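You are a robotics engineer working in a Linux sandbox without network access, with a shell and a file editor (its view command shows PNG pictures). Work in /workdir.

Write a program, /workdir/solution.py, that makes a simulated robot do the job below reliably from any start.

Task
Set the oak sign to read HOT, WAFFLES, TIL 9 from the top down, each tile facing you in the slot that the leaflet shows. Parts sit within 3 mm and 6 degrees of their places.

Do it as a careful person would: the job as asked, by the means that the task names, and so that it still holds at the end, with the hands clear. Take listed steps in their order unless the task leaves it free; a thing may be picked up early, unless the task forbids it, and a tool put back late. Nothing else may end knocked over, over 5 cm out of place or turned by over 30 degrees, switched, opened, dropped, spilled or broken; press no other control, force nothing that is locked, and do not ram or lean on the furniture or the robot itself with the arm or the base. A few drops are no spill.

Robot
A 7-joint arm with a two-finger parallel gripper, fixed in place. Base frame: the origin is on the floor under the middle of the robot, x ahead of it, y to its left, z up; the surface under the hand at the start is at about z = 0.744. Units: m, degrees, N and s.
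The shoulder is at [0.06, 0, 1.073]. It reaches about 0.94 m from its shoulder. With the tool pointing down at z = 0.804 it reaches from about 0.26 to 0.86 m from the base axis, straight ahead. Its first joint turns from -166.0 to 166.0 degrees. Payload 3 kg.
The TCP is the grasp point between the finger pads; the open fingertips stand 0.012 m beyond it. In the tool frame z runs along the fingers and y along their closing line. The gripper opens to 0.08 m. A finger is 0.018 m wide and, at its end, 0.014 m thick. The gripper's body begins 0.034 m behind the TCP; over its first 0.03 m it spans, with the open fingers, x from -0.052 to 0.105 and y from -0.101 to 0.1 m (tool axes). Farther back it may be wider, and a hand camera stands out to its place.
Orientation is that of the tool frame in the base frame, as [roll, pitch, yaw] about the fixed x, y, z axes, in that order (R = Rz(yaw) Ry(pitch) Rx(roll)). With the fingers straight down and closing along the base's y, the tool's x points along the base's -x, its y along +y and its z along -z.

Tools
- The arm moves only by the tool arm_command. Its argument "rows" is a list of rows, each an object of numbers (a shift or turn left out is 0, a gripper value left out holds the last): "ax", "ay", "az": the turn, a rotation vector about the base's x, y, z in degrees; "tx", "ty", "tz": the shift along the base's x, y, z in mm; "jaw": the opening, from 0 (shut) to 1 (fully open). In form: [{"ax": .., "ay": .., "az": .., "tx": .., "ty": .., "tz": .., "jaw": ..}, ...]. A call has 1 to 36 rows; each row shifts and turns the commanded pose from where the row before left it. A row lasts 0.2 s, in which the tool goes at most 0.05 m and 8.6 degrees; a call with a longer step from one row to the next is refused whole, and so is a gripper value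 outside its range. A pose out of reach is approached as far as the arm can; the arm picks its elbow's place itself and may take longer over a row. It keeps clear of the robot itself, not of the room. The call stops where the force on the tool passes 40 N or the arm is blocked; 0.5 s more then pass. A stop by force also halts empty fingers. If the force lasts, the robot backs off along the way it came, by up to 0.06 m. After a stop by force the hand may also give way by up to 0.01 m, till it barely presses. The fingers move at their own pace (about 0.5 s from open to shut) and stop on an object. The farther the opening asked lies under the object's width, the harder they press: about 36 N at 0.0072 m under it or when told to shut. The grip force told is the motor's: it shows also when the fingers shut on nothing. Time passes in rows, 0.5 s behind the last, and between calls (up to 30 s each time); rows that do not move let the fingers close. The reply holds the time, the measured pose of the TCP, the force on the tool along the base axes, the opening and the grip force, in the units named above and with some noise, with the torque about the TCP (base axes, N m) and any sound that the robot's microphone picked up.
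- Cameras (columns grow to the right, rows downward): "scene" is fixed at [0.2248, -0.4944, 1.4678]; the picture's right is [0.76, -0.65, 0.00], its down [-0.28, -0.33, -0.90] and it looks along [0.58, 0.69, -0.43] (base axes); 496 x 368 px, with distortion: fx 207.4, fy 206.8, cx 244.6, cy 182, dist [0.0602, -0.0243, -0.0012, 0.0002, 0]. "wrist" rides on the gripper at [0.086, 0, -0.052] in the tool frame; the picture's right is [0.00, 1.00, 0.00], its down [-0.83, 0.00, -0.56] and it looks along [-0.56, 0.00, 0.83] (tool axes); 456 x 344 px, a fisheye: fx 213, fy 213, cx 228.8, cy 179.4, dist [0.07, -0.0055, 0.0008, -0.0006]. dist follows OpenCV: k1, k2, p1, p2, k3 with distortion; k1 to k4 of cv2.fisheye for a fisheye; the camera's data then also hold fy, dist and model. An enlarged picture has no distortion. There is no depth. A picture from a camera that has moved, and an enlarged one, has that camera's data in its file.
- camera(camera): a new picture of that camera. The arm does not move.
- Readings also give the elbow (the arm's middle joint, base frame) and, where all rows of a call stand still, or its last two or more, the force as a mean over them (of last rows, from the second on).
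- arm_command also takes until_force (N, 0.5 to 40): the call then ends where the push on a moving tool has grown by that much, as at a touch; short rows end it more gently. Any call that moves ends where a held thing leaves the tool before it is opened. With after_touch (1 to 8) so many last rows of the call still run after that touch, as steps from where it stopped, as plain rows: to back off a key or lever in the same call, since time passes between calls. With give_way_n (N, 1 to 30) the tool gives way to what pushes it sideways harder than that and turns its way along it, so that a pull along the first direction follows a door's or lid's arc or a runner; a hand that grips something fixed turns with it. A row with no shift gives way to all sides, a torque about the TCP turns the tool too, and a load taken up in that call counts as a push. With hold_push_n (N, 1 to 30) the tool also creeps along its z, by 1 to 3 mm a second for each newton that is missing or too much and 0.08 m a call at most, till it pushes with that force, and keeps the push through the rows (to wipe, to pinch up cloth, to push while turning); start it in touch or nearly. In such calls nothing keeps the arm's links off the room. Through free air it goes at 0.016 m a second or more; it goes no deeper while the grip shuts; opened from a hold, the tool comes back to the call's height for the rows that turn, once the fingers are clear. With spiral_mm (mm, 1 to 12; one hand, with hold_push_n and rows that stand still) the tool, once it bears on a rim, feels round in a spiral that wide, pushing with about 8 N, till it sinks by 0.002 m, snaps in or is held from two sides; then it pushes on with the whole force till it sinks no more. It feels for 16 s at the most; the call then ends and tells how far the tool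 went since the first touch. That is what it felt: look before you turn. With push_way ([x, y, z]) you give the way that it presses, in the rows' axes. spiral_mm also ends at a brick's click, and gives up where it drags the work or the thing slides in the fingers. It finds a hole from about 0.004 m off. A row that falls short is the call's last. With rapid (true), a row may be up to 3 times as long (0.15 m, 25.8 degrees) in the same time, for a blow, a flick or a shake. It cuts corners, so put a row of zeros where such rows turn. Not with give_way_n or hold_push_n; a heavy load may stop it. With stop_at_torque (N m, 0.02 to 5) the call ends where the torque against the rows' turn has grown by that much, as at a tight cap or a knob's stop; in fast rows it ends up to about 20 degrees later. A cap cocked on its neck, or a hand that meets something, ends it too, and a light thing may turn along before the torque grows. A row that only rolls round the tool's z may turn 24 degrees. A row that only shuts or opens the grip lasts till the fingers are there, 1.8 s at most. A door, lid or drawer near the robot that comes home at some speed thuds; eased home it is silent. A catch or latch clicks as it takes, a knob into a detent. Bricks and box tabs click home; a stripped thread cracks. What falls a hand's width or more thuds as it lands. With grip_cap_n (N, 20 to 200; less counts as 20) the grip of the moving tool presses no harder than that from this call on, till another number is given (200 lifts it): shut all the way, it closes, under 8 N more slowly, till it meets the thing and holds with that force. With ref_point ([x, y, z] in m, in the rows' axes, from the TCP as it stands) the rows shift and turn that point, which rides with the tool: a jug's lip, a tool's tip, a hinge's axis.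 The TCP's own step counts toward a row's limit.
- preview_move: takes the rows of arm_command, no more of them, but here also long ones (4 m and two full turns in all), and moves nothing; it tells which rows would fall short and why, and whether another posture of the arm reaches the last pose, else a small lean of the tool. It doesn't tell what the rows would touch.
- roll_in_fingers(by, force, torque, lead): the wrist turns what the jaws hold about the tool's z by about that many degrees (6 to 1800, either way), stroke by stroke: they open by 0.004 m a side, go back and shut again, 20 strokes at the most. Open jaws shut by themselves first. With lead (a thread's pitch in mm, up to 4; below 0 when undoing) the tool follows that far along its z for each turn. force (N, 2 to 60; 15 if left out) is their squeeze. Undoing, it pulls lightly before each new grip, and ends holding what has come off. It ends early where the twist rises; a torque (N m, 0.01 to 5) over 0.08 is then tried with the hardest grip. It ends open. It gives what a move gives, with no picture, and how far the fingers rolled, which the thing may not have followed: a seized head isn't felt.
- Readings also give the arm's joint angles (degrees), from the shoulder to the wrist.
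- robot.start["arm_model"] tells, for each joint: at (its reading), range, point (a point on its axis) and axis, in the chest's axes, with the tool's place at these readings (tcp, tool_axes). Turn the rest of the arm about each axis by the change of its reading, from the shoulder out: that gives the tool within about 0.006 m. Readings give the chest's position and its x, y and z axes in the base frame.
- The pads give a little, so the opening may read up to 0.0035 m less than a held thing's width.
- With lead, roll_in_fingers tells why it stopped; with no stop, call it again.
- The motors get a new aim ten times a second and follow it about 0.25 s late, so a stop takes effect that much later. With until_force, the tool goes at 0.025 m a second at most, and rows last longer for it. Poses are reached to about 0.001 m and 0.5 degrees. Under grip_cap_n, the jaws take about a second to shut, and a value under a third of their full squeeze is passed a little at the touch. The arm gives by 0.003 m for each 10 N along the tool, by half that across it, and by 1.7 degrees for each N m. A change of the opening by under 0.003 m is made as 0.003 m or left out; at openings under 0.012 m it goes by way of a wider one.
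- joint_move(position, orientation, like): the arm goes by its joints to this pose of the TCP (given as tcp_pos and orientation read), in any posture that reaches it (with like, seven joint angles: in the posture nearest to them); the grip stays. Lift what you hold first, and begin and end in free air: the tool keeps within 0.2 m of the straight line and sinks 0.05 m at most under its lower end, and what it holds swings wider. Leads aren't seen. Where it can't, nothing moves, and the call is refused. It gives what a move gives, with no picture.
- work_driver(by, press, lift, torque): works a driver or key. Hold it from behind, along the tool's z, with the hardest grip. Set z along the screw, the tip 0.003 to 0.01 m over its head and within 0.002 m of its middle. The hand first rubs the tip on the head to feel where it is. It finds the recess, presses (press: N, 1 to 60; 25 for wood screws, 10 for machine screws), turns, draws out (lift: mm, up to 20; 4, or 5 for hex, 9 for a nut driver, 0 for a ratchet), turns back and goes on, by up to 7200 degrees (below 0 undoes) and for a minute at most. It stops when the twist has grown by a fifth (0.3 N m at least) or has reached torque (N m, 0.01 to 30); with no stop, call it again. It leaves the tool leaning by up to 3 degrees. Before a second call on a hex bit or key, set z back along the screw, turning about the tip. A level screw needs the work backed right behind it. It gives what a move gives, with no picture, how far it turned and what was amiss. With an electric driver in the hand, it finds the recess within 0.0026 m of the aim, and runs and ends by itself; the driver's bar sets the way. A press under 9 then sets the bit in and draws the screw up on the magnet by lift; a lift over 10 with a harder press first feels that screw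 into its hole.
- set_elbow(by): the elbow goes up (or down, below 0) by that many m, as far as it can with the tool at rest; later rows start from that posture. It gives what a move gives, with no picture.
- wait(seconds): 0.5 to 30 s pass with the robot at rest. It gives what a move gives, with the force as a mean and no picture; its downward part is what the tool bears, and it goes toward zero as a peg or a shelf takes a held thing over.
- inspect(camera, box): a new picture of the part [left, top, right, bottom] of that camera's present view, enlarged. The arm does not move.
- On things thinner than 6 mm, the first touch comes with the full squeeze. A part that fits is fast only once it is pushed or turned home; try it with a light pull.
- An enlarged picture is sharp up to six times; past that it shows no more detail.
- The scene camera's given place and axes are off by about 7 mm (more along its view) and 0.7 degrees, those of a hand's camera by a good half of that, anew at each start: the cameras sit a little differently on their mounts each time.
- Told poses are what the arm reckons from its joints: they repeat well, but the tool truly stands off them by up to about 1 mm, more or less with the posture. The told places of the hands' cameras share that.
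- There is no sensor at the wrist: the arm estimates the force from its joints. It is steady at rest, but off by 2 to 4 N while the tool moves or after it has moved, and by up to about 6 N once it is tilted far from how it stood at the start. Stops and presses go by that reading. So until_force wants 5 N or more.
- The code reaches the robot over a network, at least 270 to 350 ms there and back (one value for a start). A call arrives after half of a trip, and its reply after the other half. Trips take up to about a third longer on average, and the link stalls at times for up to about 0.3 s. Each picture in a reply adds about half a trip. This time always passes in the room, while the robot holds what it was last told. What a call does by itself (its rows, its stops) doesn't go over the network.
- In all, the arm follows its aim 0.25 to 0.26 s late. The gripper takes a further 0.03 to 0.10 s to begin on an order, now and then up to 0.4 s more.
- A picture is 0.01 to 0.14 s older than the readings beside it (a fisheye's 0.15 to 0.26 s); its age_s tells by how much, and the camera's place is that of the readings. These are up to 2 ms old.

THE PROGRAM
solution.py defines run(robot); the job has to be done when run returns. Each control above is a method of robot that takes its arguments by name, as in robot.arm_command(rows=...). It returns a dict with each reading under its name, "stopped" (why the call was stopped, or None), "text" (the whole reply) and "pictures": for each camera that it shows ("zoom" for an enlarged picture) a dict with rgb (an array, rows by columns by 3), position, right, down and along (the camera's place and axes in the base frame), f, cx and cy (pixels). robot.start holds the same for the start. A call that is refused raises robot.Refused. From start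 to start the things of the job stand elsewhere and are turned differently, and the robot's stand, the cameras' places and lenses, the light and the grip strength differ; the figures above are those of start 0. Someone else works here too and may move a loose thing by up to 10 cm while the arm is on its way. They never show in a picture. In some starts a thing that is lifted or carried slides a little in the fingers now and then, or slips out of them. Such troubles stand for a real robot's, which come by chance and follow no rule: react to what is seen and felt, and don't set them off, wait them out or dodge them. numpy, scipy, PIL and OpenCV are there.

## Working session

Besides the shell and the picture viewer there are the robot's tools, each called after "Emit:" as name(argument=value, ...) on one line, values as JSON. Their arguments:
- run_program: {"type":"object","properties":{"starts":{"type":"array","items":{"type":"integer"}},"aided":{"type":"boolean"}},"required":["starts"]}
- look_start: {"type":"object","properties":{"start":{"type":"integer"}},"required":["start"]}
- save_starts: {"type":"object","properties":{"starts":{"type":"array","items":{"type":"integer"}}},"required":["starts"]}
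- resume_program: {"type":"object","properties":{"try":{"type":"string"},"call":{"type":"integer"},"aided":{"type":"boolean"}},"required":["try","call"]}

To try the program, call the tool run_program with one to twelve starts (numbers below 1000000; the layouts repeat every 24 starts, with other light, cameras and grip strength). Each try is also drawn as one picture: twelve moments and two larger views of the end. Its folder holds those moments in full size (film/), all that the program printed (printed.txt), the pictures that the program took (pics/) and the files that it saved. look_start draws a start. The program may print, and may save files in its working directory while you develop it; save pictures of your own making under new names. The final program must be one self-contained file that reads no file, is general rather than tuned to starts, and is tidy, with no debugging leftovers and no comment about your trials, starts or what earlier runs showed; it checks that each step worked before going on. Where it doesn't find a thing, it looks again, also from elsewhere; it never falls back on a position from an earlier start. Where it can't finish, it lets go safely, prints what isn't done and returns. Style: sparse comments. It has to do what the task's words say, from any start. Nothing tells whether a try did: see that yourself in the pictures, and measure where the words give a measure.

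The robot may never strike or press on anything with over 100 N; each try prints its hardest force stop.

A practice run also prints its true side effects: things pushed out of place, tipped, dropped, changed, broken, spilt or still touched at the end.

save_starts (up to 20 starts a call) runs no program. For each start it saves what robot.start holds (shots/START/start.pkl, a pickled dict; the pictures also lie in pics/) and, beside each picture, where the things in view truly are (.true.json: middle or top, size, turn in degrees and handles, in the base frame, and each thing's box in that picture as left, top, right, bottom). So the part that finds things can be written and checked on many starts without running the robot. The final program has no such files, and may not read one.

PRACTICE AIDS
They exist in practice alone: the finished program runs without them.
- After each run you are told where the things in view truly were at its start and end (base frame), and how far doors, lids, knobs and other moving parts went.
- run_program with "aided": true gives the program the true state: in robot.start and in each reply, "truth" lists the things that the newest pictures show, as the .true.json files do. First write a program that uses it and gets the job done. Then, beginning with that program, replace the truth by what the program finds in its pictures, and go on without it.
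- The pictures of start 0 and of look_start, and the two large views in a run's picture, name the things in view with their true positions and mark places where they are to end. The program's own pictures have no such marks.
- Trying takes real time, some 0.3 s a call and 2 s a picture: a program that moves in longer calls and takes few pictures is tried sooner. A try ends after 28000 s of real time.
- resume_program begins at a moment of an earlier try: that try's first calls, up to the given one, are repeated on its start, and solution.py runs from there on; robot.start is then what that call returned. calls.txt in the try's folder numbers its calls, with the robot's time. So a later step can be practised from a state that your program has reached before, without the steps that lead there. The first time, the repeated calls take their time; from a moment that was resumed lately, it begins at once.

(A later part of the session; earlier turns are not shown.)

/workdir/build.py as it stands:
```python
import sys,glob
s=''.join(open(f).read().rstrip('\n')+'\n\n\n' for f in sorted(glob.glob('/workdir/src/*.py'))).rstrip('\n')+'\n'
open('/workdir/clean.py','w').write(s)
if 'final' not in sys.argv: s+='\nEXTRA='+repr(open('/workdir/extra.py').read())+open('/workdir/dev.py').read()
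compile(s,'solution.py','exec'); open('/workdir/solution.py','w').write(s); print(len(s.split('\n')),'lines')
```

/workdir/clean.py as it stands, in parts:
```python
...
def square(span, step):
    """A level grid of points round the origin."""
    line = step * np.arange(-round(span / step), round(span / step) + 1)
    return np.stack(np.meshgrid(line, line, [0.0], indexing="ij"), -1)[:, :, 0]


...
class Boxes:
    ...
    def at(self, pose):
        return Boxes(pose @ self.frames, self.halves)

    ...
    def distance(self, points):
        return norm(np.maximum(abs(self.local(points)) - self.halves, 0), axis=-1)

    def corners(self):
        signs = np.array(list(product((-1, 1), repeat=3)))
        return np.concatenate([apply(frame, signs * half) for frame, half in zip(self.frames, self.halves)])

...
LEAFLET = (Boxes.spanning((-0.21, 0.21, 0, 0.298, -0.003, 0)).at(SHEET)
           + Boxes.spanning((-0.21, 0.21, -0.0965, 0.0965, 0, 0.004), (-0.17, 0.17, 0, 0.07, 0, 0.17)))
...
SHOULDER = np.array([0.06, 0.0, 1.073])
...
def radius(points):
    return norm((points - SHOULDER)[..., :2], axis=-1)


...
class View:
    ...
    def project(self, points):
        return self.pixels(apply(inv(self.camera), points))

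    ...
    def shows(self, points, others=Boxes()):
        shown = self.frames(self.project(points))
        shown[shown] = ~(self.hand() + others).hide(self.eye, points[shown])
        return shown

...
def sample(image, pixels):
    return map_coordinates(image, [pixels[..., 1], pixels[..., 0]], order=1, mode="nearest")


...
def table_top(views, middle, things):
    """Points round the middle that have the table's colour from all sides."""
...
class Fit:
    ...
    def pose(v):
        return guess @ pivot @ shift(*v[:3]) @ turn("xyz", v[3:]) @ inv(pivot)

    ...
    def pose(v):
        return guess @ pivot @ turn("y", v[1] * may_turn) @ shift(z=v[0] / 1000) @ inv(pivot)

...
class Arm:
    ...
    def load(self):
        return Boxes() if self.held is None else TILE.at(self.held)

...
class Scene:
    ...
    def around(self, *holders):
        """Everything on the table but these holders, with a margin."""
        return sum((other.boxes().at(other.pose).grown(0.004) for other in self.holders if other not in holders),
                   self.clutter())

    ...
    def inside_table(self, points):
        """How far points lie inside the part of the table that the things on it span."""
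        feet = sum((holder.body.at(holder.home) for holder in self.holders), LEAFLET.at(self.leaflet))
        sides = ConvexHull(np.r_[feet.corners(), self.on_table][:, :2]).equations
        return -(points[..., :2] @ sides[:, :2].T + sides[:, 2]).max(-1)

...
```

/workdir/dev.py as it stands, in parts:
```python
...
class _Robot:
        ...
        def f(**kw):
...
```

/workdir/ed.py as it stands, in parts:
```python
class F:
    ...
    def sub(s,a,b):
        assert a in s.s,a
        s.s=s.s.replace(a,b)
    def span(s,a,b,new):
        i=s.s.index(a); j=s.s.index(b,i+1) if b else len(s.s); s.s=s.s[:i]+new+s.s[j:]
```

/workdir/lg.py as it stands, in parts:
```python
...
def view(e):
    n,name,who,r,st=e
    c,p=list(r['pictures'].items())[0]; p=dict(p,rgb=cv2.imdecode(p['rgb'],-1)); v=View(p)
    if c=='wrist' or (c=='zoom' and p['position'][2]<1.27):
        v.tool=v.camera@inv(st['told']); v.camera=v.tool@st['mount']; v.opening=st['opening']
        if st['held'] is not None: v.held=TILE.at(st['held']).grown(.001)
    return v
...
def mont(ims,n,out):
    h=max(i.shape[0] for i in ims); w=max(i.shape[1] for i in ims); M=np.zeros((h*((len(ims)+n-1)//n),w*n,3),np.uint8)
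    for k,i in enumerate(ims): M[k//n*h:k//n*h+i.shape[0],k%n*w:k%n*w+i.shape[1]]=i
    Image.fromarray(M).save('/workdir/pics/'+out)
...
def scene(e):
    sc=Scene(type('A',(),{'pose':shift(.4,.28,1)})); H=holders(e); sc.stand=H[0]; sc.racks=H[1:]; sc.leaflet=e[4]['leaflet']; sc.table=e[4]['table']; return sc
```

```bash
cd /workdir && cat src/f_job.py && cat src/c_arm.py
```

```text
# ---------------------------------------------------------------- the job

NUDGES = ((0, 0), (0, 0), (0.002, 0.0008), (-0.002, -0.0008), (-0.002, 0.0008), (0.002, -0.0008))


class Job:
    def __init__(self, robot):
        self.arm = Arm(robot)
        self.scene = Scene(self.arm)
        self.stand, self.plan = self.scene.stand, Planner(self.scene)
        self.tile = self.target = None  # the tile that is out of its slot, and the slot of the sign that it is for
        self.attempts = []  # tool poses in which that tile has been tried
        self.postponed = []  # where the tiles that are left for later were last known to be
        self.comebacks = self.clearings = 0
        self.given_up = set()

    def missing(self):
        shown = {slot: tile.letter for slot, tile in self.stand.tiles.items() if tile.facing == 1}
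        return [slot for slot, letter in WANTED.items() if shown.get(slot) != letter]

    def moves(self):
        """What is left to do, as (holder, slot, target): row by row, and in a row the farthest tile first."""
        missing = self.missing()
        reaches = {(holder, slot): radius(apply(holder.home, holder.mouths[slot])) + (holder is self.stand)
                   for holder in self.scene.holders for slot in holder.tiles
                   if holder is not self.stand or slot in missing or slot not in WANTED}
        spare = sorted(reaches, key=reaches.get, reverse=True)
        targets = [target for target in missing if target not in self.given_up]
        moves = []
        for holder, slot in spare:
            target = next((target for target in targets if WANTED[target] == holder.tiles[slot].letter), None)
            if target is not None:
                targets.remove(target)
                moves.append((holder, slot, target))
        unread = [(holder, slot, None) for holder, slot in spare if targets and holder.tiles[slot].letter == "?"]
        return sorted(moves, key=lambda move: move[2] // 7) + unread

    # -- handling

    def approach(self, holder, tool, height, opening=None):
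        """Goes over a tool pose, given in the holder's frame; False if the holder is no longer there."""
        self.scene.go(within_reach(shift(z=height) @ holder.pose @ tool)[0], opening)
        return self.scene.check(holder, tool[:3, 3] - [0, 0, 0.04]) is not None

    def take(self, tool, expected, slack=0.003):
        """Comes down to a tool pose and shuts the fingers on something of the expected width."""
        arm, opening = self.arm, self.arm.opening
        arm.move(within_reach(shift(z=0.03) @ tool))
        arm.move([shift(z=0.018) @ tool, tool], step=0.006, until_force=12)
        arm.grip(0)
        if not max(expected - slack, 0.004) < arm.opening < expected + 0.003:
            arm.grip(opening)
            raise Trouble("the fingers did not find what they were to hold")

    def pick(self, holder, slot, grasp, target):
        arm, seat = self.arm, holder.seat(slot, holder.tiles[slot].facing)
        if self.approach(holder, seat @ grasp, 0.075, PICK_OPENING):
            self.take(holder.pose @ seat @ grasp, TILE_THICK)
            arm.held = inv(grasp)
            arm.held[[0, 2], 3] = (inv(arm.pose) @ holder.pose @ seat)[[0, 2], 3]
            self.tile, self.target = holder.tiles.pop(slot), target
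            arm.rise(0.03)

    def check_grip(self, knocked):
        """Sees how the tile sits in the fingers; True if it sits as known."""
        arm = self.arm
        view = arm.look(apply(arm.pose @ arm.held, [0, 0, 0.025]), zoom=80)
        pose = fit_slip(view.tool @ arm.held, view, knocked)
        if pose is None or apart(pose, view.tool @ arm.held) < 0.0015:
            return True
        arm.held = inv(view.tool) @ pose
        return False

    def insert(self, holder, slot, facing):
        """Stands the held tile in a slot; False if it would not go in."""
        arm = self.arm
        for attempt, nudge in enumerate(NUDGES):
            entry = self.plan.entry(holder, slot, facing, arm.held)
            if entry is not None:
                if not self.approach(holder, entry @ inv(arm.held), 0.05):
                    continue
                if not self.check_grip(knocked=attempt > 0):
                    entry = self.plan.entry(holder, slot, facing, arm.held)
            if entry is None:
                raise Trouble("the tile cannot be brought to its slot as it is held")
            tool = holder.pose @ shift(*nudge) @ entry @ inv(arm.held)
            mouth = holder.mouths[slot][2]
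            if arm.follow([shift(z=mouth - entry[2, 3] + 0.005) @ tool], step=0.015, until_force=10):
                arm.follow([tool], step=0.003, until_force=8)
            if mouth - (inv(holder.pose) @ arm.pose @ arm.held)[2, 3] > min(mouth - entry[2, 3] - 0.0012, 0.006):
                arm.let_go(TILE_THICK + PLAY, 0.06)
                if not self.scene.unseated(holder, [(slot, facing)]):
                    self.settle(holder, slot, facing)
                return True
            arm.rise(0.025)
        return False

    def settle(self, holder, slot, facing):
        """Notes that the tile now stands in this slot; reads it anew unless it shows the letter that is expected."""
        tile = holder.tiles[slot] = Tile() if self.target is None else Tile(self.tile.letter, facing)
        self.tile, self.target, self.attempts = None, None, []
        if tile.letter != "?":
            self.scene.read(holder, self.scene.last_view)
        if tile.letter == "?" or tile.is_blank(tile.facing):
            tile.letter = "?"
            self.scene.read_tiles(holder, FACINGS)

    def put_down(self, upright):
        """Sets the held tile on the table for a new grip: upright if that is wanted and can be done, else flat."""
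        arm, plan = self.arm, self.plan
        tools = (way(arm.held, arm.pose[:3, 3]) for way in [plan.standing] * upright + [plan.laying])
        tool = next((tool for tool in tools if tool is not None), None)
        if tool is not None:
            self.scene.go(within_reach(shift(z=0.03) @ tool)[0])
        self.release(tool)

    def release(self, tool=None):
        """Lets the held tile go at this tool pose, or on whatever lies under it."""
        arm = self.arm
        arm.set_down(shift(z=self.scene.table - arm.aim[2, 3]) @ arm.aim if tool is None else shift(z=0.0005) @ tool)
        self.target = None
        arm.let_go(arm.opening + 2 * PLAY, 0.09)

    def put_away(self):
        """Brings the held tile to the sign, else to a free slot for a new grip, else onto the table."""
        arm, plan = self.arm, self.plan
        as_known = bool(abs(arm.opening - width(arm.held)) < 0.003)
        place = self.stand, self.target, 1
        if self.target is None or self.target in self.stand.tiles or plan.entry(*place, arm.held) is None:
            place = plan.parking(arm.held, self.target, arm.pose[:3, 3]) if as_known and from_above(arm.held) else None
        if place is None or not self.insert(*place):
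            self.put_down(upright=as_known)

    def retrieve(self):
        """Finds the tile that is neither in the hand nor in a known slot, and picks it up or draws it clear."""
        arm, scene = self.arm, self.scene
        self.target = None
        pose = scene.find_loose_tile(arm.left_at)
        if pose is None:
            return self.postpone("was not found")
        arm.left_at = pose
        for holder, slot in scene.empty_slots(middle_of(pose)):
            if is_seated(pose, holder.pose @ holder.seat(slot)):
                return self.settle(holder, slot, 1)
        helps = [self.draw_along, self.make_room][::1 if len(self.attempts) < 3 else -1]
        ways = [self.pick_up, *helps, partial(self.pick_up, slack=0.002)]
        if len(self.attempts) > 14 or not any(way(pose) for way in ways):
            scene.strays.append(pose)
            self.postpone("cannot be picked up as things stand")
        return None

    def pick_up(self, pose, slack=0.0):
        arm, grasp = self.arm, self.plan.loose_grasp(pose, self.attempts, slack)
        if grasp is None:
            return False
        tool, opening = grasp
        self.attempts.append(tool)
        self.scene.go(within_reach(shift(z=0.06) @ tool)[0], opening)
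        self.take(tool, width(inv(tool) @ pose), slack=0.03)
        arm.held = squared(inv(arm.pose) @ pose)
        arm.rise(0.04)
        return True

    def draw_along(self, pose):
        arm, drag = self.arm, self.plan.drag(pose, self.attempts)
        if drag is None:
            return False
        press, goal = drag
        self.attempts.append(press)
        self.scene.go(within_reach(shift(z=0.04) @ press)[0], DRAG_OPENING)
        arm.follow([shift(z=0.015) @ press, shift(z=-0.003) @ press], step=0.004, until_force=8)
        down = shift(z=arm.pose[2, 3] - press[2, 3] - 0.002)
        arm.follow([down @ press, down @ goal], step=0.005)
        arm.left_at = arm.pose @ inv(press) @ pose
        arm.rise(0.06)
        return True

    def make_room(self, pose):
        self.scene.strays.append(pose)
        holder, slide = self.plan.slide_away(pose) or (None, None)
        if slide:
            self.attempts.append(holder.pose @ slide[0])
            self.slide(holder, *slide)
        return slide is not None

    def postpone(self, why):
        print(f"A loose tile {why}.")
        self.postponed.append(self.arm.left_at)
        self.tile, self.attempts = None, []

    def slide(self, holder, grip, opening, goal):
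        arm, heavy = self.arm, holder is self.stand
        if not self.approach(holder, grip, 0.075, opening):
            return
        self.take(holder.pose @ grip, TIER if heavy else TILE_THICK)
        beyond = (0.007 if heavy else 0.002) / apart(holder.pose, goal)  # for the arm's give and the play
        shares = (0, 0.25, 0.5, 0.75, 1 + beyond, 1 + beyond / 3)
        relief = shift(z=0.004 * heavy)  # takes some of the weight off the table
        arm.follow([relief @ blend(holder.pose, goal, share) @ grip for share in shares], step=0.006)
        moved = arm.pose @ inv(grip)
        holder.pose = level(*moved[:2, 3], self.scene.table, bearing(moved[:3, 0]))
        arm.grip(opening)
        arm.rise(0.06)
        self.scene.find_again(holder)
        self.scene.read_tiles(holder)

    # -- the order of work

    def arrange(self, holder, moves):
        """Slides the holder if these moves need that, or back to its place if there are none; True if it did."""
        slide = self.plan.slide_for(holder, moves)
        if slide:
            self.slide(holder, *slide)
        return slide is not None

    def clear_way(self, holder, moves):
        """Slides aside what keeps the holder from coming within reach; True if it did."""
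        for other in self.scene.holders[::-1]:
            slide = other is not holder and self.clearings < 5 and self.plan.slide_aside(other, holder, moves)
            if slide:
                self.clearings += 1
                self.slide(other, *slide)
                self.arrange(holder, moves)
                return True
        return False

    def fetch(self, moves):
        holder, slot, target = moves[0]
        if moves[-1][2] is None and self.arrange(moves[-1][0], moves):
            return
        if target is None:
            if not self.clear_way(holder, moves):
                self.given_up.update(self.missing())
            return
        if self.arrange(self.stand, moves) or (holder is not self.stand and self.arrange(holder, moves)):
            return
        picking = self.plan.pick_costs(holder, slot, holder.tiles[slot].facing)
        setting = self.plan.setting_costs(target)
        if target in self.stand.tiles or not np.isfinite(picking + setting).any():
            setting = self.plan.parking_costs(self.plan.parking_places(target), GRASPS).min(0, initial=np.inf)
        if np.isfinite(picking + setting).any():
            self.pick(holder, slot, GRASPS[np.argmin(picking + setting)], target)
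        elif not self.clear_way(self.stand if np.isfinite(picking).any() else holder, moves):
            print(f"The {WANTED[target]} or its slot is out of reach.")
            self.given_up.add(target)

    def come_back(self, limit):
        """Turns to a tile that was left for later or has gone missing; True if there is one."""
        due = self.comebacks < limit and (self.missing() if self.postponed else set(self.missing()) - self.given_up)
        if due:
            self.comebacks += 1
            self.tile, self.given_up = Tile(), set()
            self.arm.left_at = self.postponed.pop(0) if self.postponed else self.stand.pose @ shift(z=0.2)
        return bool(due)

    def put_back(self):
        return any(self.arrange(holder, []) for holder in self.scene.holders[::-1])

    def read_back(self):
        """Goes over the whole sign; True if a tile does not stand right, which then counts as loose."""
        stand = self.stand
        wrong = self.scene.unseated(stand, [(slot, tile.facing) for slot, tile in stand.tiles.items()])
        if wrong:
            self.tile = stand.tiles.pop(wrong[0])
            self.arm.left_at = stand.pose @ stand.seat(wrong[0])
        return bool(wrong)

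    def step(self):
        """Does what is due next; False when nothing is."""
        if self.tile and self.arm.held is None:
            self.retrieve()
        elif self.tile:
            self.put_away()
        elif self.moves():
            self.fetch(self.moves())
        else:
            return self.come_back(limit=2) or self.put_back() or self.come_back(limit=4) or self.read_back()
        return True

    def work(self):
        self.scene.survey()
        for rack in self.scene.racks:
            self.scene.read_tiles(rack)
        troubles = Counter()  # by the number of tiles still missing
        for _ in range(200):
            try:
                if not self.step():
                    return
            except Trouble as trouble:
                troubles[len(self.missing())] += 1
                if max(troubles.values()) > 20:
                    raise
                print(f"Trying again: {trouble}.")
        raise Trouble("it takes too many steps")

    def leave(self):
        """Sets down what is still held, puts back what is still out of place and takes the hand clear."""
        arm = self.arm
        if arm.held is not None:
            with suppress(Trouble):
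                self.put_down(upright=False)
        if arm.held is not None:
            self.release()
        with suppress(Trouble):
            for _ in range(2 * len(self.scene.racks)):
                if not self.put_back():
                    break
        arm.rise(max(self.scene.table + 0.2 - arm.aim[2, 3], 0.02))


def run(robot):
    job = Job(robot)
    for stage in (job.work, job.leave):
        try:
            stage()
        except (Trouble, robot.Refused) as trouble:
            print(f"Stopped: {trouble}.")
    for slot in job.missing():
        print(f"Not done: {WANTED[slot]} in row {slot // 7 + 1}, slot {slot % 7 + 1}.")
# ---------------------------------------------------------------- the arm

ROW_KEYS = ("tx", "ty", "tz", "ax", "ay", "az")
ZOOM = 130  # half the side of an enlarged picture, in pixels


def eased(path):
    """Poses along a fine path, a row apart, that start and stop gently."""
    steps = [difference(a, b) for a, b in zip(path, path[1:])]
    lengths = np.cumsum([0] + [max(norm(move) / 0.042, norm(rotation) / 7.7, 1e-9) for move, rotation in steps])
    rows = np.arange(int(lengths[-1]) + 3)
    paces = np.cumsum(np.minimum(np.minimum(rows, rows[::-1]) + 1, 3))
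    places = np.interp(paces[:-1] / paces[-1] * lengths[-1], lengths, range(len(path)))
    return [path[0], *(blend(path[int(k)], path[int(k) + 1], k % 1) for k in places), path[-1]]


class Arm:
    def __init__(self, robot):
        self.robot = robot
        self.note(robot.start)
        self.aim = self.pose
        self.lens = View(robot.start["pictures"]["wrist"], self.pose)
        self.told_mount = self.mount = inv(self.pose) @ self.lens.camera
        self.held = None  # pose of the held tile in the tool's frame
        self.left_at = None  # pose in which a tile was last known to be, once it is out of the hand

    def note(self, reply):
        self.reading, self.opening = reply, reply["width"]
        self.pose = shift(*reply["tcp_pos"]) @ turn("xyz", reply["orientation"])

    def load(self):
        return Boxes() if self.held is None else TILE.at(self.held)

    def follow(self, path, step=0.045, rest=0, opening=None, **options):
        """Goes straight from pose to pose; False if it was stopped."""
        rows = []
        for goal in path:
            move, rotation = difference(self.aim, goal)
            count = int(np.ceil(max(norm(move) / step, norm(rotation) / 8, 0.1)))
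            rows += [dict(zip(ROW_KEYS, (np.r_[1000 * move, rotation] / count).tolist())) for _ in range(count)]
            self.aim = goal
        rows += [{"tz": 0} for _ in range(rest)]
        if opening is not None:
            rows[0]["jaw"] = opening / FULL_OPENING
        for first in range(0, len(rows), 36):
            self.note(self.robot.arm_command(rows=rows[first:first + 36], **options))
            if self.reading["stopped"]:
                break
        arrived = not self.reading["stopped"]
        self.aim = blend(self.aim, self.pose, 0.3 if arrived and apart(self.aim, self.pose) < 0.003 else 1)
        if self.held is not None and self.opening < 0.003:
            self.left_at, self.held = self.pose @ self.held, None
            raise Trouble("a tile slipped out of the fingers")
        return arrived

    def move(self, path, **options):
        if not self.follow(path, **options):
            raise Trouble(f"the arm was {self.reading['stopped'].split(';')[0]}")

    def rise(self, height):
        """Goes up, at first slowly and straight."""
        low = [shift(z=z) @ self.aim for z in (0.005, 0.011, 0.018) if z < height]
        self.move([*low, *within_reach(shift(z=height) @ self.aim)])

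    def grip(self, opening):
        self.follow([], rest=1, opening=opening)

    def set_down(self, goal):
        """Comes down gently, to the goal or till the held tile touches."""
        for _ in range(2):
            if self.follow([goal], step=0.002, until_force=6):
                break

    def let_go(self, opening, height):
        self.left_at, self.held = self.pose @ self.held, None
        self.grip(min(opening, FULL_OPENING))
        self.rise(height)

    def route(self, goal, obstacles, lowest, opening):
        """The lowest clear way up, round and down to the goal."""
        shape = hand(self.opening) + fingers(opening or self.opening) + self.load().grown(0.006)
        a, b = polar(self.aim), polar(goal)
        for height, inmost in product(np.arange(lowest, lowest + 0.35, 0.015), (1.0, 0.6)):
            ends = np.array([a, b])
            ends[:, 2] = np.maximum(ends[:, 2], height)
            fine = np.linspace(*ends, 81)
            fine[:, 1] -= np.maximum(fine[:, 1] - inmost, 0) * np.sin(np.linspace(0, np.pi, 81))
            roll = Posture(within_reach(from_polar(fine))).roll
            fine[:, 3] += np.clip(roll - np.clip(roll, -ROLL_RANGE, ROLL_RANGE), -10, 10)
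            path = within_reach(from_polar(fine))
            if all(clearance(path[::skip], shape, obstacles, leeway=4).min() >= 0.015 for skip in (10, 1)):
                return [*eased(path), goal]
        raise Trouble("there is no clear way for the arm")

    def travel(self, goal, obstacles, lowest, opening=None):
        path = self.route(goal, obstacles, lowest, opening)
        if opening is not None and opening > self.opening + 0.01:
            self.move(path[:1])
        self.move(path, rest=1, opening=opening)

    def raise_elbow(self, in_free_air):
        """Brings the elbow back over the arm if it has drifted to one side."""
        joints = np.array(self.reading["joint angles"])
        if abs(joints[2]) < 35 and norm(self.reading["elbow"] - Posture(self.pose[None]).elbow[0]) < 0.05:
            return
        like = [float(azimuth(self.pose[:3, 3])), *(joints * [0, 1, 0, 1, 0, 1, 1])[1:].tolist()]
        by_joints = partial(self.robot.joint_move, position=self.reading["tcp_pos"],
                            orientation=self.reading["orientation"], like=like)
        for way in [by_joints] * in_free_air + [partial(self.robot.set_elbow, by=0.1)]:
            with suppress(self.robot.Refused):
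                self.note(way())
                break
        self.aim = self.pose

    def look(self, at=None, zoom=ZOOM):
        """A picture from the hand: the whole of it, or enlarged round a point."""
        if at is None:
            view = View(self.robot.camera(camera="wrist")["pictures"]["wrist"])
        else:
            middle = self.lens.pixels(apply(inv(self.pose @ self.mount), at))
            x, y = np.clip(middle, zoom, np.array(self.lens.light.shape[::-1]) - zoom).astype(int).tolist()
            box = [x - zoom, y - zoom, x + zoom, y + zoom]
            view = View(self.robot.inspect(camera="wrist", box=box)["pictures"]["zoom"])
        view.tool, view.opening, view.held = view.camera @ inv(self.told_mount), self.opening, self.load().grown(0.001)
        view.camera = view.tool @ self.mount
        return view
```

```bash
cd /workdir && grep -n "def table_top" -A32 src/b_vision.py; cat t29.py; cat lg.py; cat dev.py; cat ed.py; cat extra_gap.py extra_drop.py
```

```text
115:def table_top(views, middle, things):
116-    """Points round the middle that have the table's colour from all sides."""
117-    points = square(0.5, 0.0125) + middle
118-    near = norm(points - middle, axis=-1)
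119-    votes = np.zeros(near.shape)
120-    for view in views:
121-        shown = view.shows(points, things.grown(0.008)) & (near < 0.5)
122-        colour = np.stack([sample(np.log(view.rgb[..., k] + 10), view.project(points)) for k in (0, 2)], -1)
123-        if (shown & (near < 0.25)).sum() > 100:
124-            colour -= np.median(colour[shown & (near < 0.25)], axis=0)
125-            votes += shown * np.where((np.ptp(colour, axis=-1) < 0.06) & (abs(colour[..., 0]) < 0.3), 1, -2)
126-    return points[cv2.erode(np.uint8(votes > 1), np.ones((5, 5))) > 0]
127-
128-
129-# ---------------------------------------------------------------- fitting edges
130-# An edge point is a row: place (3), tangent (3), way to the brighter side (3), and how it is told:
131-# 0 by light, 1 by colour, 0.5 by both.
132-
133-def edge(a, b, brighter, by_colour=0, spacing=0.004):
134-    a, b = np.asarray(a, float), np.asarray(b, float)
135-    count = max(3, int(norm(b - a) / spacing))
136-    points = a + np.linspace(0, 1, count + 2)[1:-1, None] * (b - a)
137-    return np.c_[points, np.tile([*unit(b - a), *brighter, by_colour], (count, 1))]
138-
139-
140-def outline(boxes, eye, wooden=False, spacing=0.004):
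141-    """Silhouette of the boxes; those that are not wooden are dark and have rounded edges."""
142-    rounding = 0.0 if wooden else 0.001
143-    edges = [np.zeros((0, 10))]
144-    for frame, half, seen_from in zip(boxes.frames, boxes.halves - rounding, boxes.local(eye)):
145-        for k, side_i, side_j in product(range(3), (-1, 1), (-1, 1)):
146-            i, j = (k + 1) % 3, (k + 2) % 3
147-            if (side_i * seen_from[i] > half[i]) == (side_j * seen_from[j] > half[j]):
from top import *
L=load(27,2050)
def mk(e,yaw):
    sc=scene(e); T=level(.711,-.02,sc.table,yaw)@LYING
    vs=[view(L[k]) for k in sorted(L)[:9] if L[k][1]=='camera']
    for v in vs: v.camera=v.tool@e[4]['mount']
    sc.on_table=np.r_[sc.on_table,table_top(vs,sc.stand.pose[:3,3],sc.around())]
    return sc,T
if __name__=='__main__':
  for e in (L[40],L[max(L)]):
    sc,T=mk(e,51); pl=Planner(sc)
    for strays in ([],[T]):
      sc.strays=strays
      for op in (FULL_OPENING,DRAG_OPENING):
        tools=flat_grasps(T,range(0,360,30 if op==DRAG_OPENING else 90))
        print(len(strays),op,[int(np.isfinite(effort(tools,op,sc.around(*hs),TIGHT)).sum()) for hs in ([sc.stand],[sc.racks[0]],[sc.racks[1]],sc.holders)])
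from clean import *
import clean,pickle,glob,time
from PIL import Image
np.set_printoptions(precision=2,suppress=True,linewidth=200)
def load(run,s):
    L=pickle.load(open(f'/workdir/runs/{run:03d}_start{s}/log.pkl','rb')); return {e[0]:e for e in L}
def view(e):
    n,name,who,r,st=e
    c,p=list(r['pictures'].items())[0]; p=dict(p,rgb=cv2.imdecode(p['rgb'],-1)); v=View(p)
    if c=='wrist' or (c=='zoom' and p['position'][2]<1.27):
        v.tool=v.camera@inv(st['told']); v.camera=v.tool@st['mount']; v.opening=st['opening']
        if st['held'] is not None: v.held=TILE.at(st['held']).grown(.001)
    return v
def holders(e):
    out=[]
    for name,pose,tiles in e[4]['holders']:
        h=new_stand() if name=='stand' else new_rack(); h.pose=h.home=pose; h.tiles={k:Tile(*t) for k,t in tiles.items()}; out.append(h)
    return out
def draw(v,pts=None,k=2,gain=1,col=None):
    im=cv2.resize(np.uint8(255*(np.asarray(v.picture['rgb'])/255)**(1/gain)),None,fx=k,fy=k,interpolation=cv2.INTER_CUBIC)
    if pts is not None:
        for i,p in enumerate(v.project(pts)): cv2.circle(im,tuple(np.rint((p+.5)*k-.5).astype(int).tolist()),1,(0,255,0) if col is None or col[i] else (255,0,0),-1)
    return im
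def mont(ims,n,out):
    h=max(i.shape[0] for i in ims); w=max(i.shape[1] for i in ims); M=np.zeros((h*((len(ims)+n-1)//n),w*n,3),np.uint8)
    for k,i in enumerate(ims): M[k//n*h:k//n*h+i.shape[0],k%n*w:k%n*w+i.shape[1]]=i
    Image.fromarray(M).save('/workdir/pics/'+out)
def overlay(e,hi,k=1.6):
    v=view(e); h=holders(e)[hi]; pose,f=fit_holder(h,h.pose,[v],height_doubt=.0002); E=holder_edges(h,pose,v,Boxes())
    px,nm,ok=find_edges(v,inv(v.camera)@pose,E,2); ok&=abs(dot(px-v.project(apply(pose,E[:,:3])),nm))<1.2
    return draw(v,apply(pose,E[:,:3]),k,1.3,ok)
def scene(e):
    sc=Scene(type('A',(),{'pose':shift(.4,.28,1)})); H=holders(e); sc.stand=H[0]; sc.racks=H[1:]; sc.leaflet=e[4]['leaflet']; sc.table=e[4]['table']; return sc


# ======== dev harness
import pickle, time, traceback, sys
np.set_printoptions(precision=1, suppress=True, linewidth=220)
_out = None; _log = []; _n = [0]
def P(*a): print(f'[{_n[0]}]', *a, file=_out, flush=True)
def _p(T): return 'None' if T is None else f'({T[0,3]*1000:.1f},{T[1,3]*1000:.1f},{T[2,3]*1000:.1f},{bearing(T[:3,0]):.1f})'
class _Robot:
    def __init__(s, r): s.r = r; s.start = r.start; s.Refused = r.Refused
    def __getattr__(s, name):
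        def f(**kw):
            _n[0] += 1
            fr = sys._getframe(1); who = []
            while fr and len(who) < 4:
                if fr.f_code.co_name not in ('g', 'follow'): who.append(fr.f_code.co_name)
                fr = fr.f_back
            try: r = getattr(s.r, name)(**kw)
            except Exception as e: P('REFUSED', name, e); raise
            a = _J[0].arm if _J else None
            if 'tcp_pos' in r and name not in ('camera', 'inspect'):
                T = shift(*r['tcp_pos']) @ turn('xyz', r['orientation']); m, w = difference(a.aim, T)
                P('   mv' if name == 'arm_command' else '   ' + name, '<'.join(who[:3]), len(kw.get('rows', [])), f"t={r['time_s']}", 'err', m * 1000, w, 'F', r['ft_force'], 'w', r['width'], 'J', np.round(r['joint angles']).astype(int), 'STOP ' + r['stopped'] if r['stopped'] else '')
                extra = [l for l in r['text'].split('\n') if 'sound' in l.lower() or 'short' in l.lower() or 'hear' in l.lower() or 'leant' in l]
                if extra: P('NOTE', extra)
            sc = _J[0].scene
            state = dict(mount=a.mount, told=a.told_mount, held=a.held, opening=a.opening, leaflet=sc.leaflet, table=sc.table, holders=[(h.name, h.pose, {k: (t.letter, t.facing) for k, t in h.tiles.items()}) for h in sc.holders])
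            r2 = dict(r); r2['pictures'] = {c: dict(p, rgb=cv2.imencode('.png', np.asarray(p['rgb']))[1]) for c, p in (r.get('pictures') or {}).items()}
            _log.append((_n[0], name, who, r2, state))
            return r
        return f
_J = []
def _wrap(owner, name, show):
    f = getattr(owner, name) if owner else globals()[name]
    def g(*a, **k):
        t = time.process_time()
        try: r = f(*a, **k)
        except Trouble as e: P('TROUBLE in', name, e); raise
        P(name, show(r, *a), f'{time.process_time()-t:.1f}s'); return r
    setattr(owner, name, g) if owner else globals().__setitem__(name, g)
_fh = fit_holder
def fit_holder(h, g, v, *a, **k):
    p, f = _fh(h, g, v, *a, **k)
    if sys._getframe(1).f_code.co_name in ('check',): P('  fit', h.name, f'{f.share:.2f} n={f.count} d={apart(p,g)*1000:.1f}', _p(p))
    return p, f
_tl = lambda h: ' '.join(f'{k}{t.letter}{"+-"[t.facing<0]}{max(t.likeness.values(),default=0):.2f}' for k, t in h.tiles.items())
_wrap(Scene, 'best_fit', lambda r, s, h, *a: f'{h.name} {_p(r[0])} {r[1]:.2f}')
_wrap(None, 'fit_leaflet', lambda r, *a: f'{_p(r[0])} {r[1]:.2f}')
_wrap(None, 'fit_mount', lambda r, *a: f'{r[0][:3,3]*1000} {_p(r[1])} {r[2].share:.2f}')
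_wrap(Scene, 'read_tiles', lambda r, s, h, *a: _tl(h))
_wrap(Scene, 'find_again', lambda r, s, h, *a: f'AGAIN {h.name} {_p(h.pose)} home {_p(h.home)}')
_gs = lambda g: f'side {np.sign(g[0,0]):.0f} tilt {np.degrees(np.arcsin(g[0,2])):.0f} tip {apply(g,[0,0,FINGERTIP])[[0,2]]*1000-[0,59]}'
_wrap(Job, 'pick', lambda r, s, h, k, g, t: f'{WANTED[t]} {h.name} {k} {_gs(g)}')
_wrap(Job, 'insert', lambda r, s, h, k, f: f'{h.name} {k} {f} -> {r} {"UNSEATED" if r and s.tile else ""}')
_wrap(Job, 'slide', lambda r, s, h, g, o, goal: f'SLIDE {h.name} grip {g[:3,3]*1000} goal {_p(goal)} got {_p(h.pose)}')
_wrap(Job, 'put_down', lambda r, s, *a: f'LAID {_tp(s.arm.left_at)} polar {polar(s.arm.aim)}')
_d = lambda g, r: f'{(inv(g)@r[0])[:3,3]*1000} {difference(np.eye(4), inv(g)@r[0])[1]} {r[1].share:.2f} n={r[1].count}'
_wrap(None, 'fit_slip', lambda r, g, *a: 'None' if r is None else f'{(inv(g)@r)[:3,3]*1000} {difference(np.eye(4), inv(g)@r)[1]}')
_ft = fit_tile
def fit_tile(g, *a, **k):
    r = _ft(g, *a, **k); w = sys._getframe(1).f_code.co_name
    if w.startswith(('check', 'stands')): P('  ' + w, _d(g, r))
    return r
_tp = lambda T: f'{(T@shift(z=.0295))[:3,3]*1000} normal {T[:3,1]*10} up {T[:3,2]*10}'
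_wrap(None, 'dark_spots', lambda r, *a: f'LOOSE {np.array(r)*1000}'.replace('\n', ''))
_wrap(None, 'find_tile', lambda r, *a: f'LOOSE {_tp(r[0])} {r[1]:.2f}')
_wrap(Planner, 'loose_grasp', lambda r, s, p, *a: 'LOOSE None' if r is None else f'LOOSE at {(inv(p)@r[0])[:3,3]*1000} closing {(inv(p)@r[0])[:3,1]*10} polar {polar(r[0])} open {r[1]*1000:.0f}')
_wrap(Planner, 'drag', lambda r, *a: 'LOOSE DRAG None' if r is None else f'LOOSE DRAG {polar(r[0])} {_p(r[0])} {_p(r[1])}')
_wrap(Job, 'make_room', lambda r, *a: f'LOOSE ROOM {r}')
exec(EXTRA)
_ji = Job.__init__
def _init(s, r): _ji(s, r); _J[:] = [s]
Job.__init__ = _init
_run = run
def run(robot):
    global _out
    _out = open('out.txt', 'w'); t = time.time(); _log.clear(); _n[0] = 0
    try: _run(_Robot(robot))
    except Exception: P('CRASH', traceback.format_exc()); print('CRASH', traceback.format_exc()[-600:])
    P('END real', round(time.time() - t), 'cpu', round(time.process_time()))
    pickle.dump(_log, open('log.pkl', 'wb'))
class F:
    def __init__(s,n): import glob; s.n=glob.glob(f'/workdir/src/{n}*')[0] if '.' not in n else n
    def __enter__(s): s.s=open(s.n).read(); return s
    def __exit__(s,t,*a):
        if t is None: open(s.n,'w').write(s.s)
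    def sub(s,a,b):
        assert a in s.s,a
        s.s=s.s.replace(a,b)
    def span(s,a,b,new):
        i=s.s.index(a); j=s.s.index(b,i+1) if b else len(s.s); s.s=s.s[:i]+new+s.s[j:]
_pa = Job.put_away; _done = set()
def _put_away(s):
    n = len(s.missing())
    if n in (13, 8, 3) and n not in _done:
        _done.add(n); sc = s.scene; rng = np.random.default_rng(n)
        pts = square(0.3, 0.01).reshape(-1, 3) + s.stand.pose[:3, 3] + [0, 0, 0.005]
        d = np.array([h.body.at(h.pose).distance(pts).min(1) for h in sc.holders])
        cost = np.maximum(d[0], d[1:].min(0)) + 1 * (d.min(0) < 0.018) + 1 * (radius(pts) > 0.76) + rng.uniform(0, 0.015, len(pts))
        p = pts[cost.argmin()]
        sc.go_over(p, sc.table + 0.07, polar(s.arm.aim)[3]); P('LOOSE TEST DROP at', p * 1000)
        s.arm.let_go(0.03, 0.03); return
    _pa(s)
Job.put_away = _put_away
_tr = Arm.travel; _st = {}
def _travel(s, goal, obstacles, lowest, opening=None):
    J = _J[0]
    if _st.get('J') is not J: _st.update(J=J, rng=np.random.default_rng(int(abs(s.lens.light.sum())) % 99991), seen=set())
    if s.held is not None and J.target is not None and J.target not in _st['seen']:
        _st['seen'].add(J.target)
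        if len(_st['seen']) % 4 == 2:
            path = s.route(goal, obstacles, lowest, opening); k = _st['rng'].integers(2, len(path))
            s.move(path[:k]); P('TROUBLE TESTDROP', J.tile.letter, s.pose[:3, 3] * 1000); s.grip(0.03); s.grip(0)
    return _tr(s, goal, obstacles, lowest, opening)
Arm.travel = _travel
```

```bash
cd /workdir && cat top.py; cat > t32.py <<'E'
from top import *
import sys
def ortho(run,s,size=700):
    L=load(run,s); e=L[40]; sc=scene(e)
    vs=[view(L[k]) for k in sorted(L)[:9] if L[k][1]=='camera']
    for v in vs: v.camera=v.tool@e[4]['mount']
    pts=table_top(vs,sc.stand.pose[:3,3],sc.around())
    g=np.stack(np.meshgrid(np.linspace(1.1,-0.3,size),np.linspace(1.0,-1.0,int(size*2/1.4)),indexing='ij'),-1)
    G=np.concatenate([g,np.full(g.shape[:2]+(1,),sc.table)],-1)
    acc=[]
    for v in vs:
        ok=v.shows(G); px=v.project(G)
        im=np.stack([sample(v.rgb[...,k].astype(np.float32),px) for k in range(3)],-1); im[~ok]=np.nan; acc.append(im)
    im=np.uint8(np.nan_to_num(np.nanmedian(acc,0)))
    to=lambda p:(int((1.0-p[1])/2*im.shape[1]),int((1.1-p[0])/1.4*size))
    for p in pts: cv2.circle(im,to(p),1,(0,255,0),-1)
    start=np.array(L[min(L)][3]['tcp_pos']) if False else None
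    feet=sum((h.body.at(h.home) for h in sc.holders),LEAFLET.at(sc.leaflet)).corners()
    for p in feet: cv2.circle(im,to(p),2,(255,0,0),-1)
    cv2.circle(im,to([0,0]),4,(0,0,255),-1)
    return im,to,sc,pts
if __name__=='__main__':
    im,to,sc,pts=ortho(31,2047)
    cv2.circle(im,to([.235,.4]),4,(255,0,255),-1)
    Image.fromarray(im).save('pics/t32.png')
E
python t32.py; head -30 runs/031_start2047/calls.txt; head -12 runs/031_start2047/out.txt; ls runs/031_start2047 runs/031_start2047/pics | head -30
```

```text
from lg import *
def topview(sc,tiles,c=None,span=.3,px=400,label=''):
    c=middle_of(tiles[0]) if c is None else c
    im=np.full((px,px,3),255,np.uint8)
    def P(p): q=(np.asarray(p)[...,:2]-c[:2])/span*px/2; return np.int32(np.stack([px/2-q[...,1],px/2-q[...,0]],-1))
    def bx(B,col):
        for f,h in zip(B.frames,B.halves):
            hull=cv2.convexHull(P(Boxes(f,h).corners())); cv2.fillPoly(im,[hull],col); cv2.polylines(im,[hull],True,(90,90,90))
    bx(sc.clutter(),(170,200,255))
    for h in sc.holders: bx(Boxes(h.body.frames[::-1],h.body.halves[::-1]).at(h.pose),(230,200,140)); bx(h.tile_boxes().at(h.pose),(0,0,0))
    for T in tiles: bx(TILE.at(T),(255,0,0))
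    for r in (.4,.6,.8): cv2.circle(im,tuple(P(SHOULDER).tolist()),int(r/span*px/2),(0,170,0))
    cv2.putText(im,label,(4,16),0,.5,(0,0,200)); cv2.rectangle(im,(0,0),(px-1,px-1),(0,0,0))
    return im
def flat(x,y,z,up): return level(x,y,z-.0035,bearing(np.array(up))-90)@LYING
1 6.6 s arm_command
2 6.9 s camera
3 11.1 s arm_command
4 11.4 s camera
5 15.2 s arm_command
6 15.6 s camera
7 19.8 s arm_command
8 20.1 s camera
9 27.8 s arm_command
10 28.1 s inspect
11 32.6 s arm_command
12 32.9 s inspect
13 37.3 s arm_command
14 39.0 s joint_move
15 39.4 s inspect
16 50.2 s arm_command
17 50.5 s inspect
18 55.6 s arm_command
19 56.0 s inspect
20 63.8 s arm_command
21 64.2 s inspect
22 65.7 s arm_command
23 67.9 s arm_command
24 69.2 s arm_command
25 70.8 s arm_command
26 75.2 s arm_command
27 76.5 s set_elbow
28 76.8 s inspect
29 77.3 s inspect
30 79.7 s arm_command
[1]    mv move<travel<survey 19 t=6.6 err [ 0.3 -0.3  0.1] [ 0.   0.1 -0.2] F [-0.1, 0.7, 1.3] w 0.08 J [ 56  -2 -28 112  -1  70   1] 
[3]    mv move<travel<survey 16 t=11.1 err [-0.4 -0.1  0.3] [-0.1 -0.2  0.1] F [3.7, 1.0, -0.2] w 0.08 J [ 73  -2  -2 112   0  70   0] 
[5]    mv move<travel<survey 14 t=15.2 err [-0.1 -0.3 -0.2] [-0.   0.1  0.1] F [-1.0, 0.4, 2.1] w 0.08 J [ 53  23  -5  78   2  79 -91] 
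[7]    mv move<travel<survey 16 t=19.8 err [ 0.2 -0.3  0.3] [-0.2 -0.  -0.1] F [1.3, -0.9, 1.2] w 0.08 J [  46   23    4   78   -2   79 -169] 
[8] best_fit stand (524.7,524.1,734.9,42.1) 0.92 3.2s
[8] fit_leaflet (974.3,538.3,734.9,-47.2) 0.94 1.4s
[9]    mv move<travel<go 10 t=27.8 err [ 0.  -0.7  0.2] [ 0.1  0.1 -0. ] F [0.0, 0.5, 2.2] w 0.08 J [  46   34    2   89   -2   57 -169] 
[11]    mv move<travel<go 17 t=32.6 err [-0.2  0.2  0.3] [0.2 0.1 0.3] F [-0.1, 0.5, 1.2] w 0.08 J [ 57  34 -11  89   8  58 -90] 
[13]    mv move<travel<go 17 t=37.3 err [-0.5 -0.1 -0.1] [0.  0.  0.1] F [1.6, -1.3, 1.4] w 0.08 J [ 69  37 -26  88  18  59 -10] 
[14]    joint_move raise_elbow<go<go_over 0 t=39.0 err [-0.5 -0.2 -0.2] [-0.2 -0.1  0. ] F [-0.3, -0.1, 1.3] w 0.08 J [53 34 -5 89  3 58 -2] 
[15] fit_mount [ 87.1  -5.1 -53.8] (526.2,520.0,740.6,41.5) 0.98 3.6s
[15] fit_leaflet (974.6,528.4,740.6,-47.6) 0.94 0.5s
runs/031_start2047:
calls.txt
film
film.png
log.pkl
out.txt
pics
printed.txt
solution.py

runs/031_start2047/pics:
000_scene.json
000_scene.png
000_wrist.json
000_wrist.png
003_wrist.json
003_wrist.png
005_wrist.json
005_wrist.png
008_wrist.json
008_wrist.png
010_wrist.json
010_wrist.png
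013_zoom.json
013_zoom.png
015_zoom.json
015_zoom.png
020_zoom.json
020_zoom.png
023_zoom.json/workdir/t32.py:14: RuntimeWarning: All-NaN slice encountered
  im=np.uint8(np.nan_to_num(np.nanmedian(acc,0)))
```

View /workdir/pics/t32.png

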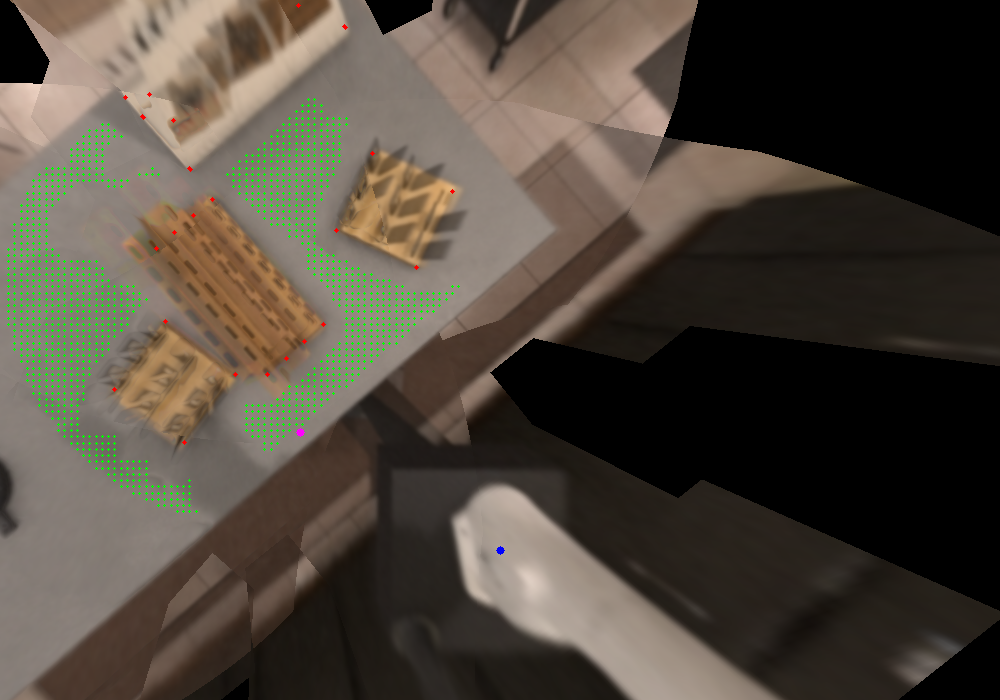

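```bash
cd /workdir && cat runs/031_start2047/pics/000_wrist.json | head -c 600; echo; sed -n '/^\[18[5-9]\]/p;/^\[19[0-3]\]/p' runs/031_start2047/out.txt; ls shots | head -40; python - <<'E'
import pickle,glob,numpy as np
for s in range(24):
    try: d=pickle.load(open(f'/workdir/shots/{s}/start.pkl','rb')); print(s,np.round(d['tcp_pos'],2),end='; ')
    except Exception as e: pass
E
```

```text
{"position": [0.0209, 0.3873, 1.0827], "right": [-0.0013, 1.0, -0.0001], "down": [0.8272, 0.0011, 0.5619], "along": [0.5619, 0.0006, -0.8272], "f": 213.0, "cx": 228.8, "cy": 179.4, "fy": 213.0, "dist": [0.07, -0.0055, 0.0008, -0.0006], "model": "fisheye", "age_s": 0.256}
[185]    mv grip<take<pick_up 1 t=482.8 err [-0.1 -0.3  0.2] [-0.1 -0.   0.2] F [-1.2, 0.1, 1.1] w 0.037 J [  38   30   22  134   28   31 -138] 
[186]    mv move<rise<pick_up 4 t=484.5 err [-0.6  0.2  0.1] [-0.1 -0.1  0.1] F [-1.2, 0.9, 0.1] w 0.037 J [  36   24   23  136   28   36 -136] 
[187]    mv move<travel<go 22 t=490.3 err [ 0.5 -0.6  0.8] [-0.1  0.1  0.3] F [0.2, 1.5, 2.6] w 0.037 J [ 71  46  -4  94   0 103  -4] 
[188]    mv set_down<release<put_down 15 t=494.2 err [ 0.4 -0.6  0.1] [-0.1  0.1 -0.3] F [1.2, -0.7, 2.0] w 0.037 J [ 72  50  -5  93   1 101  -4] 
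[189]    mv grip<let_go<release 1 t=495.4 err [ 0.2 -0.4  0.1] [-0.   0.1 -0.2] F [1.1, -0.9, 1.5] w 0.0529 J [ 72  50  -5  93   1 101  -4] 
[190]    mv move<rise<let_go 5 t=497.3 err [ 0.2 -0.7 -0.2] [ 0. -0. -0.] F [0.9, 1.6, 1.9] w 0.0529 J [ 71  40  -4  96   0 108  -4] 
[190] NOTE ['heard: thud']
[190] put_down LAID [235.4 399.4 770.7] normal [ 3.5  9.4 -0. ] up [ 0.  0. 10.] polar [  66.4    0.4    0.9 -176.5   -3.7   63. ] 0.6s
[191]    mv move<travel<go 1 t=498.3 err [ 0.1 -0.2  0.2] [-0.   0.1 -0.1] F [1.0, 1.7, 1.6] w 0.0529 J [ 71  40  -4  96   0 108  -4] 
[192]    mv move<travel<go 14 t=502.2 err [ 0.4 -0.4  0.3] [-0.1 -0.1  0. ] F [-0.1, -0.1, 0.1] w 0.0799 J [ 70  11  -4 138   1  31  -1] 
0
1
10
100
101
103
105
11
117
12
124
125
127
129
13
14
141
15
151
16
17
175
18
19
2
20
21
22
23
24
25
26
27
28
29
3
30
31
32
33
0 [0.4  0.28 1.09]; 1 [ 0.16 -0.52  1.05]; 2 [ 0.39 -0.28  1.08]; 3 [0.36 0.31 1.12]; 4 [0.14 0.45 1.05]; 5 [0.45 0.01 1.04]; 6 [0.5  0.08 1.04]; 7 [0.46 0.18 1.06]; 8 [ 0.51 -0.05  1.03]; 9 [0.37 0.15 1.08]; 10 [ 0.4  -0.18  1.08]; 11 [0.39 0.13 1.07]; 12 [ 0.45 -0.04  1.07]; 13 [0.28 0.4  1.13]; 14 [ 0.42 -0.25  1.1 ]; 15 [ 0.39 -0.29  1.09]; 16 [0.39 0.29 1.04]; 17 [ 0.48 -0.09  1.05]; 18 [0.37 0.38 1.04]; 19 [0.08 0.39 1.07]; 20 [0.39 0.25 1.02]; 21 [0.17 0.44 1.01]; 22 [ 0.28 -0.4   1.11]; 23 [0.36 0.32 1.04]; 
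```

```bash
cd /workdir && python - <<'E'
from ed import F
with F('d') as f:
    f.sub("self.on_table = [arm.pose[:3, 3]]  # more points that the table is known to reach under","self.bare_table = np.zeros((0, 3))  # points at which the table's top has been seen")
    f.sub("np.r_[feet.corners(), self.on_table]","np.r_[feet.corners(), self.bare_table]")
    f.sub("self.on_table = np.r_[self.on_table, table_top(views[1:], stand.pose[:3, 3], self.around())]","self.bare_table = table_top(views[1:], stand.pose[:3, 3], self.around())")
    f.sub('''"""How far points lie inside the part of the table that the things on it span."""''','''"""How far points lie inside the part of the table that is known."""''')
E
python build.py; cat > t33.py <<'E'
from t32 import *
import warnings; warnings.simplefilter('ignore')
from multiprocessing import Pool
def one(d):
    run,s=int(d[5:8]),int(d.split('start')[1])
    im,to,sc,pts=ortho(run,s,350); sc.bare_table=pts
    spots = square(0.8, 0.025).reshape(-1, 3) + [*SHOULDER[:2], sc.table]
    room = np.minimum(sc.around().distance(spots).min(1), sc.inside_table(spots) + 0.005)
    usable = (room > 0.045) & (radius(spots) > 0.37) & (radius(spots) < 0.78)
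    for p in spots[usable]: cv2.circle(im,to(p),2,(255,0,255),-1)
    cv2.putText(im,f'{s} L{s%24} n={usable.sum()}',(4,16),0,.5,(255,255,0))
    return im
if __name__=='__main__':
    ds=sorted(glob.glob('runs/027_*')+glob.glob('runs/028_*'))
    ims=Pool(8).map(one,ds)
    mont(ims[:12],3,'t33a.png'); mont(ims[12:],3,'t33b.png')
E
sed -i 's/for p in pts: cv2.circle(im,to(p),1,(0,255,0),-1)/for p in pts: cv2.circle(im,to(p),0,(0,255,0),-1)/' t32.py; python t33.py; nproc
```

```text
2159 lines
2
```

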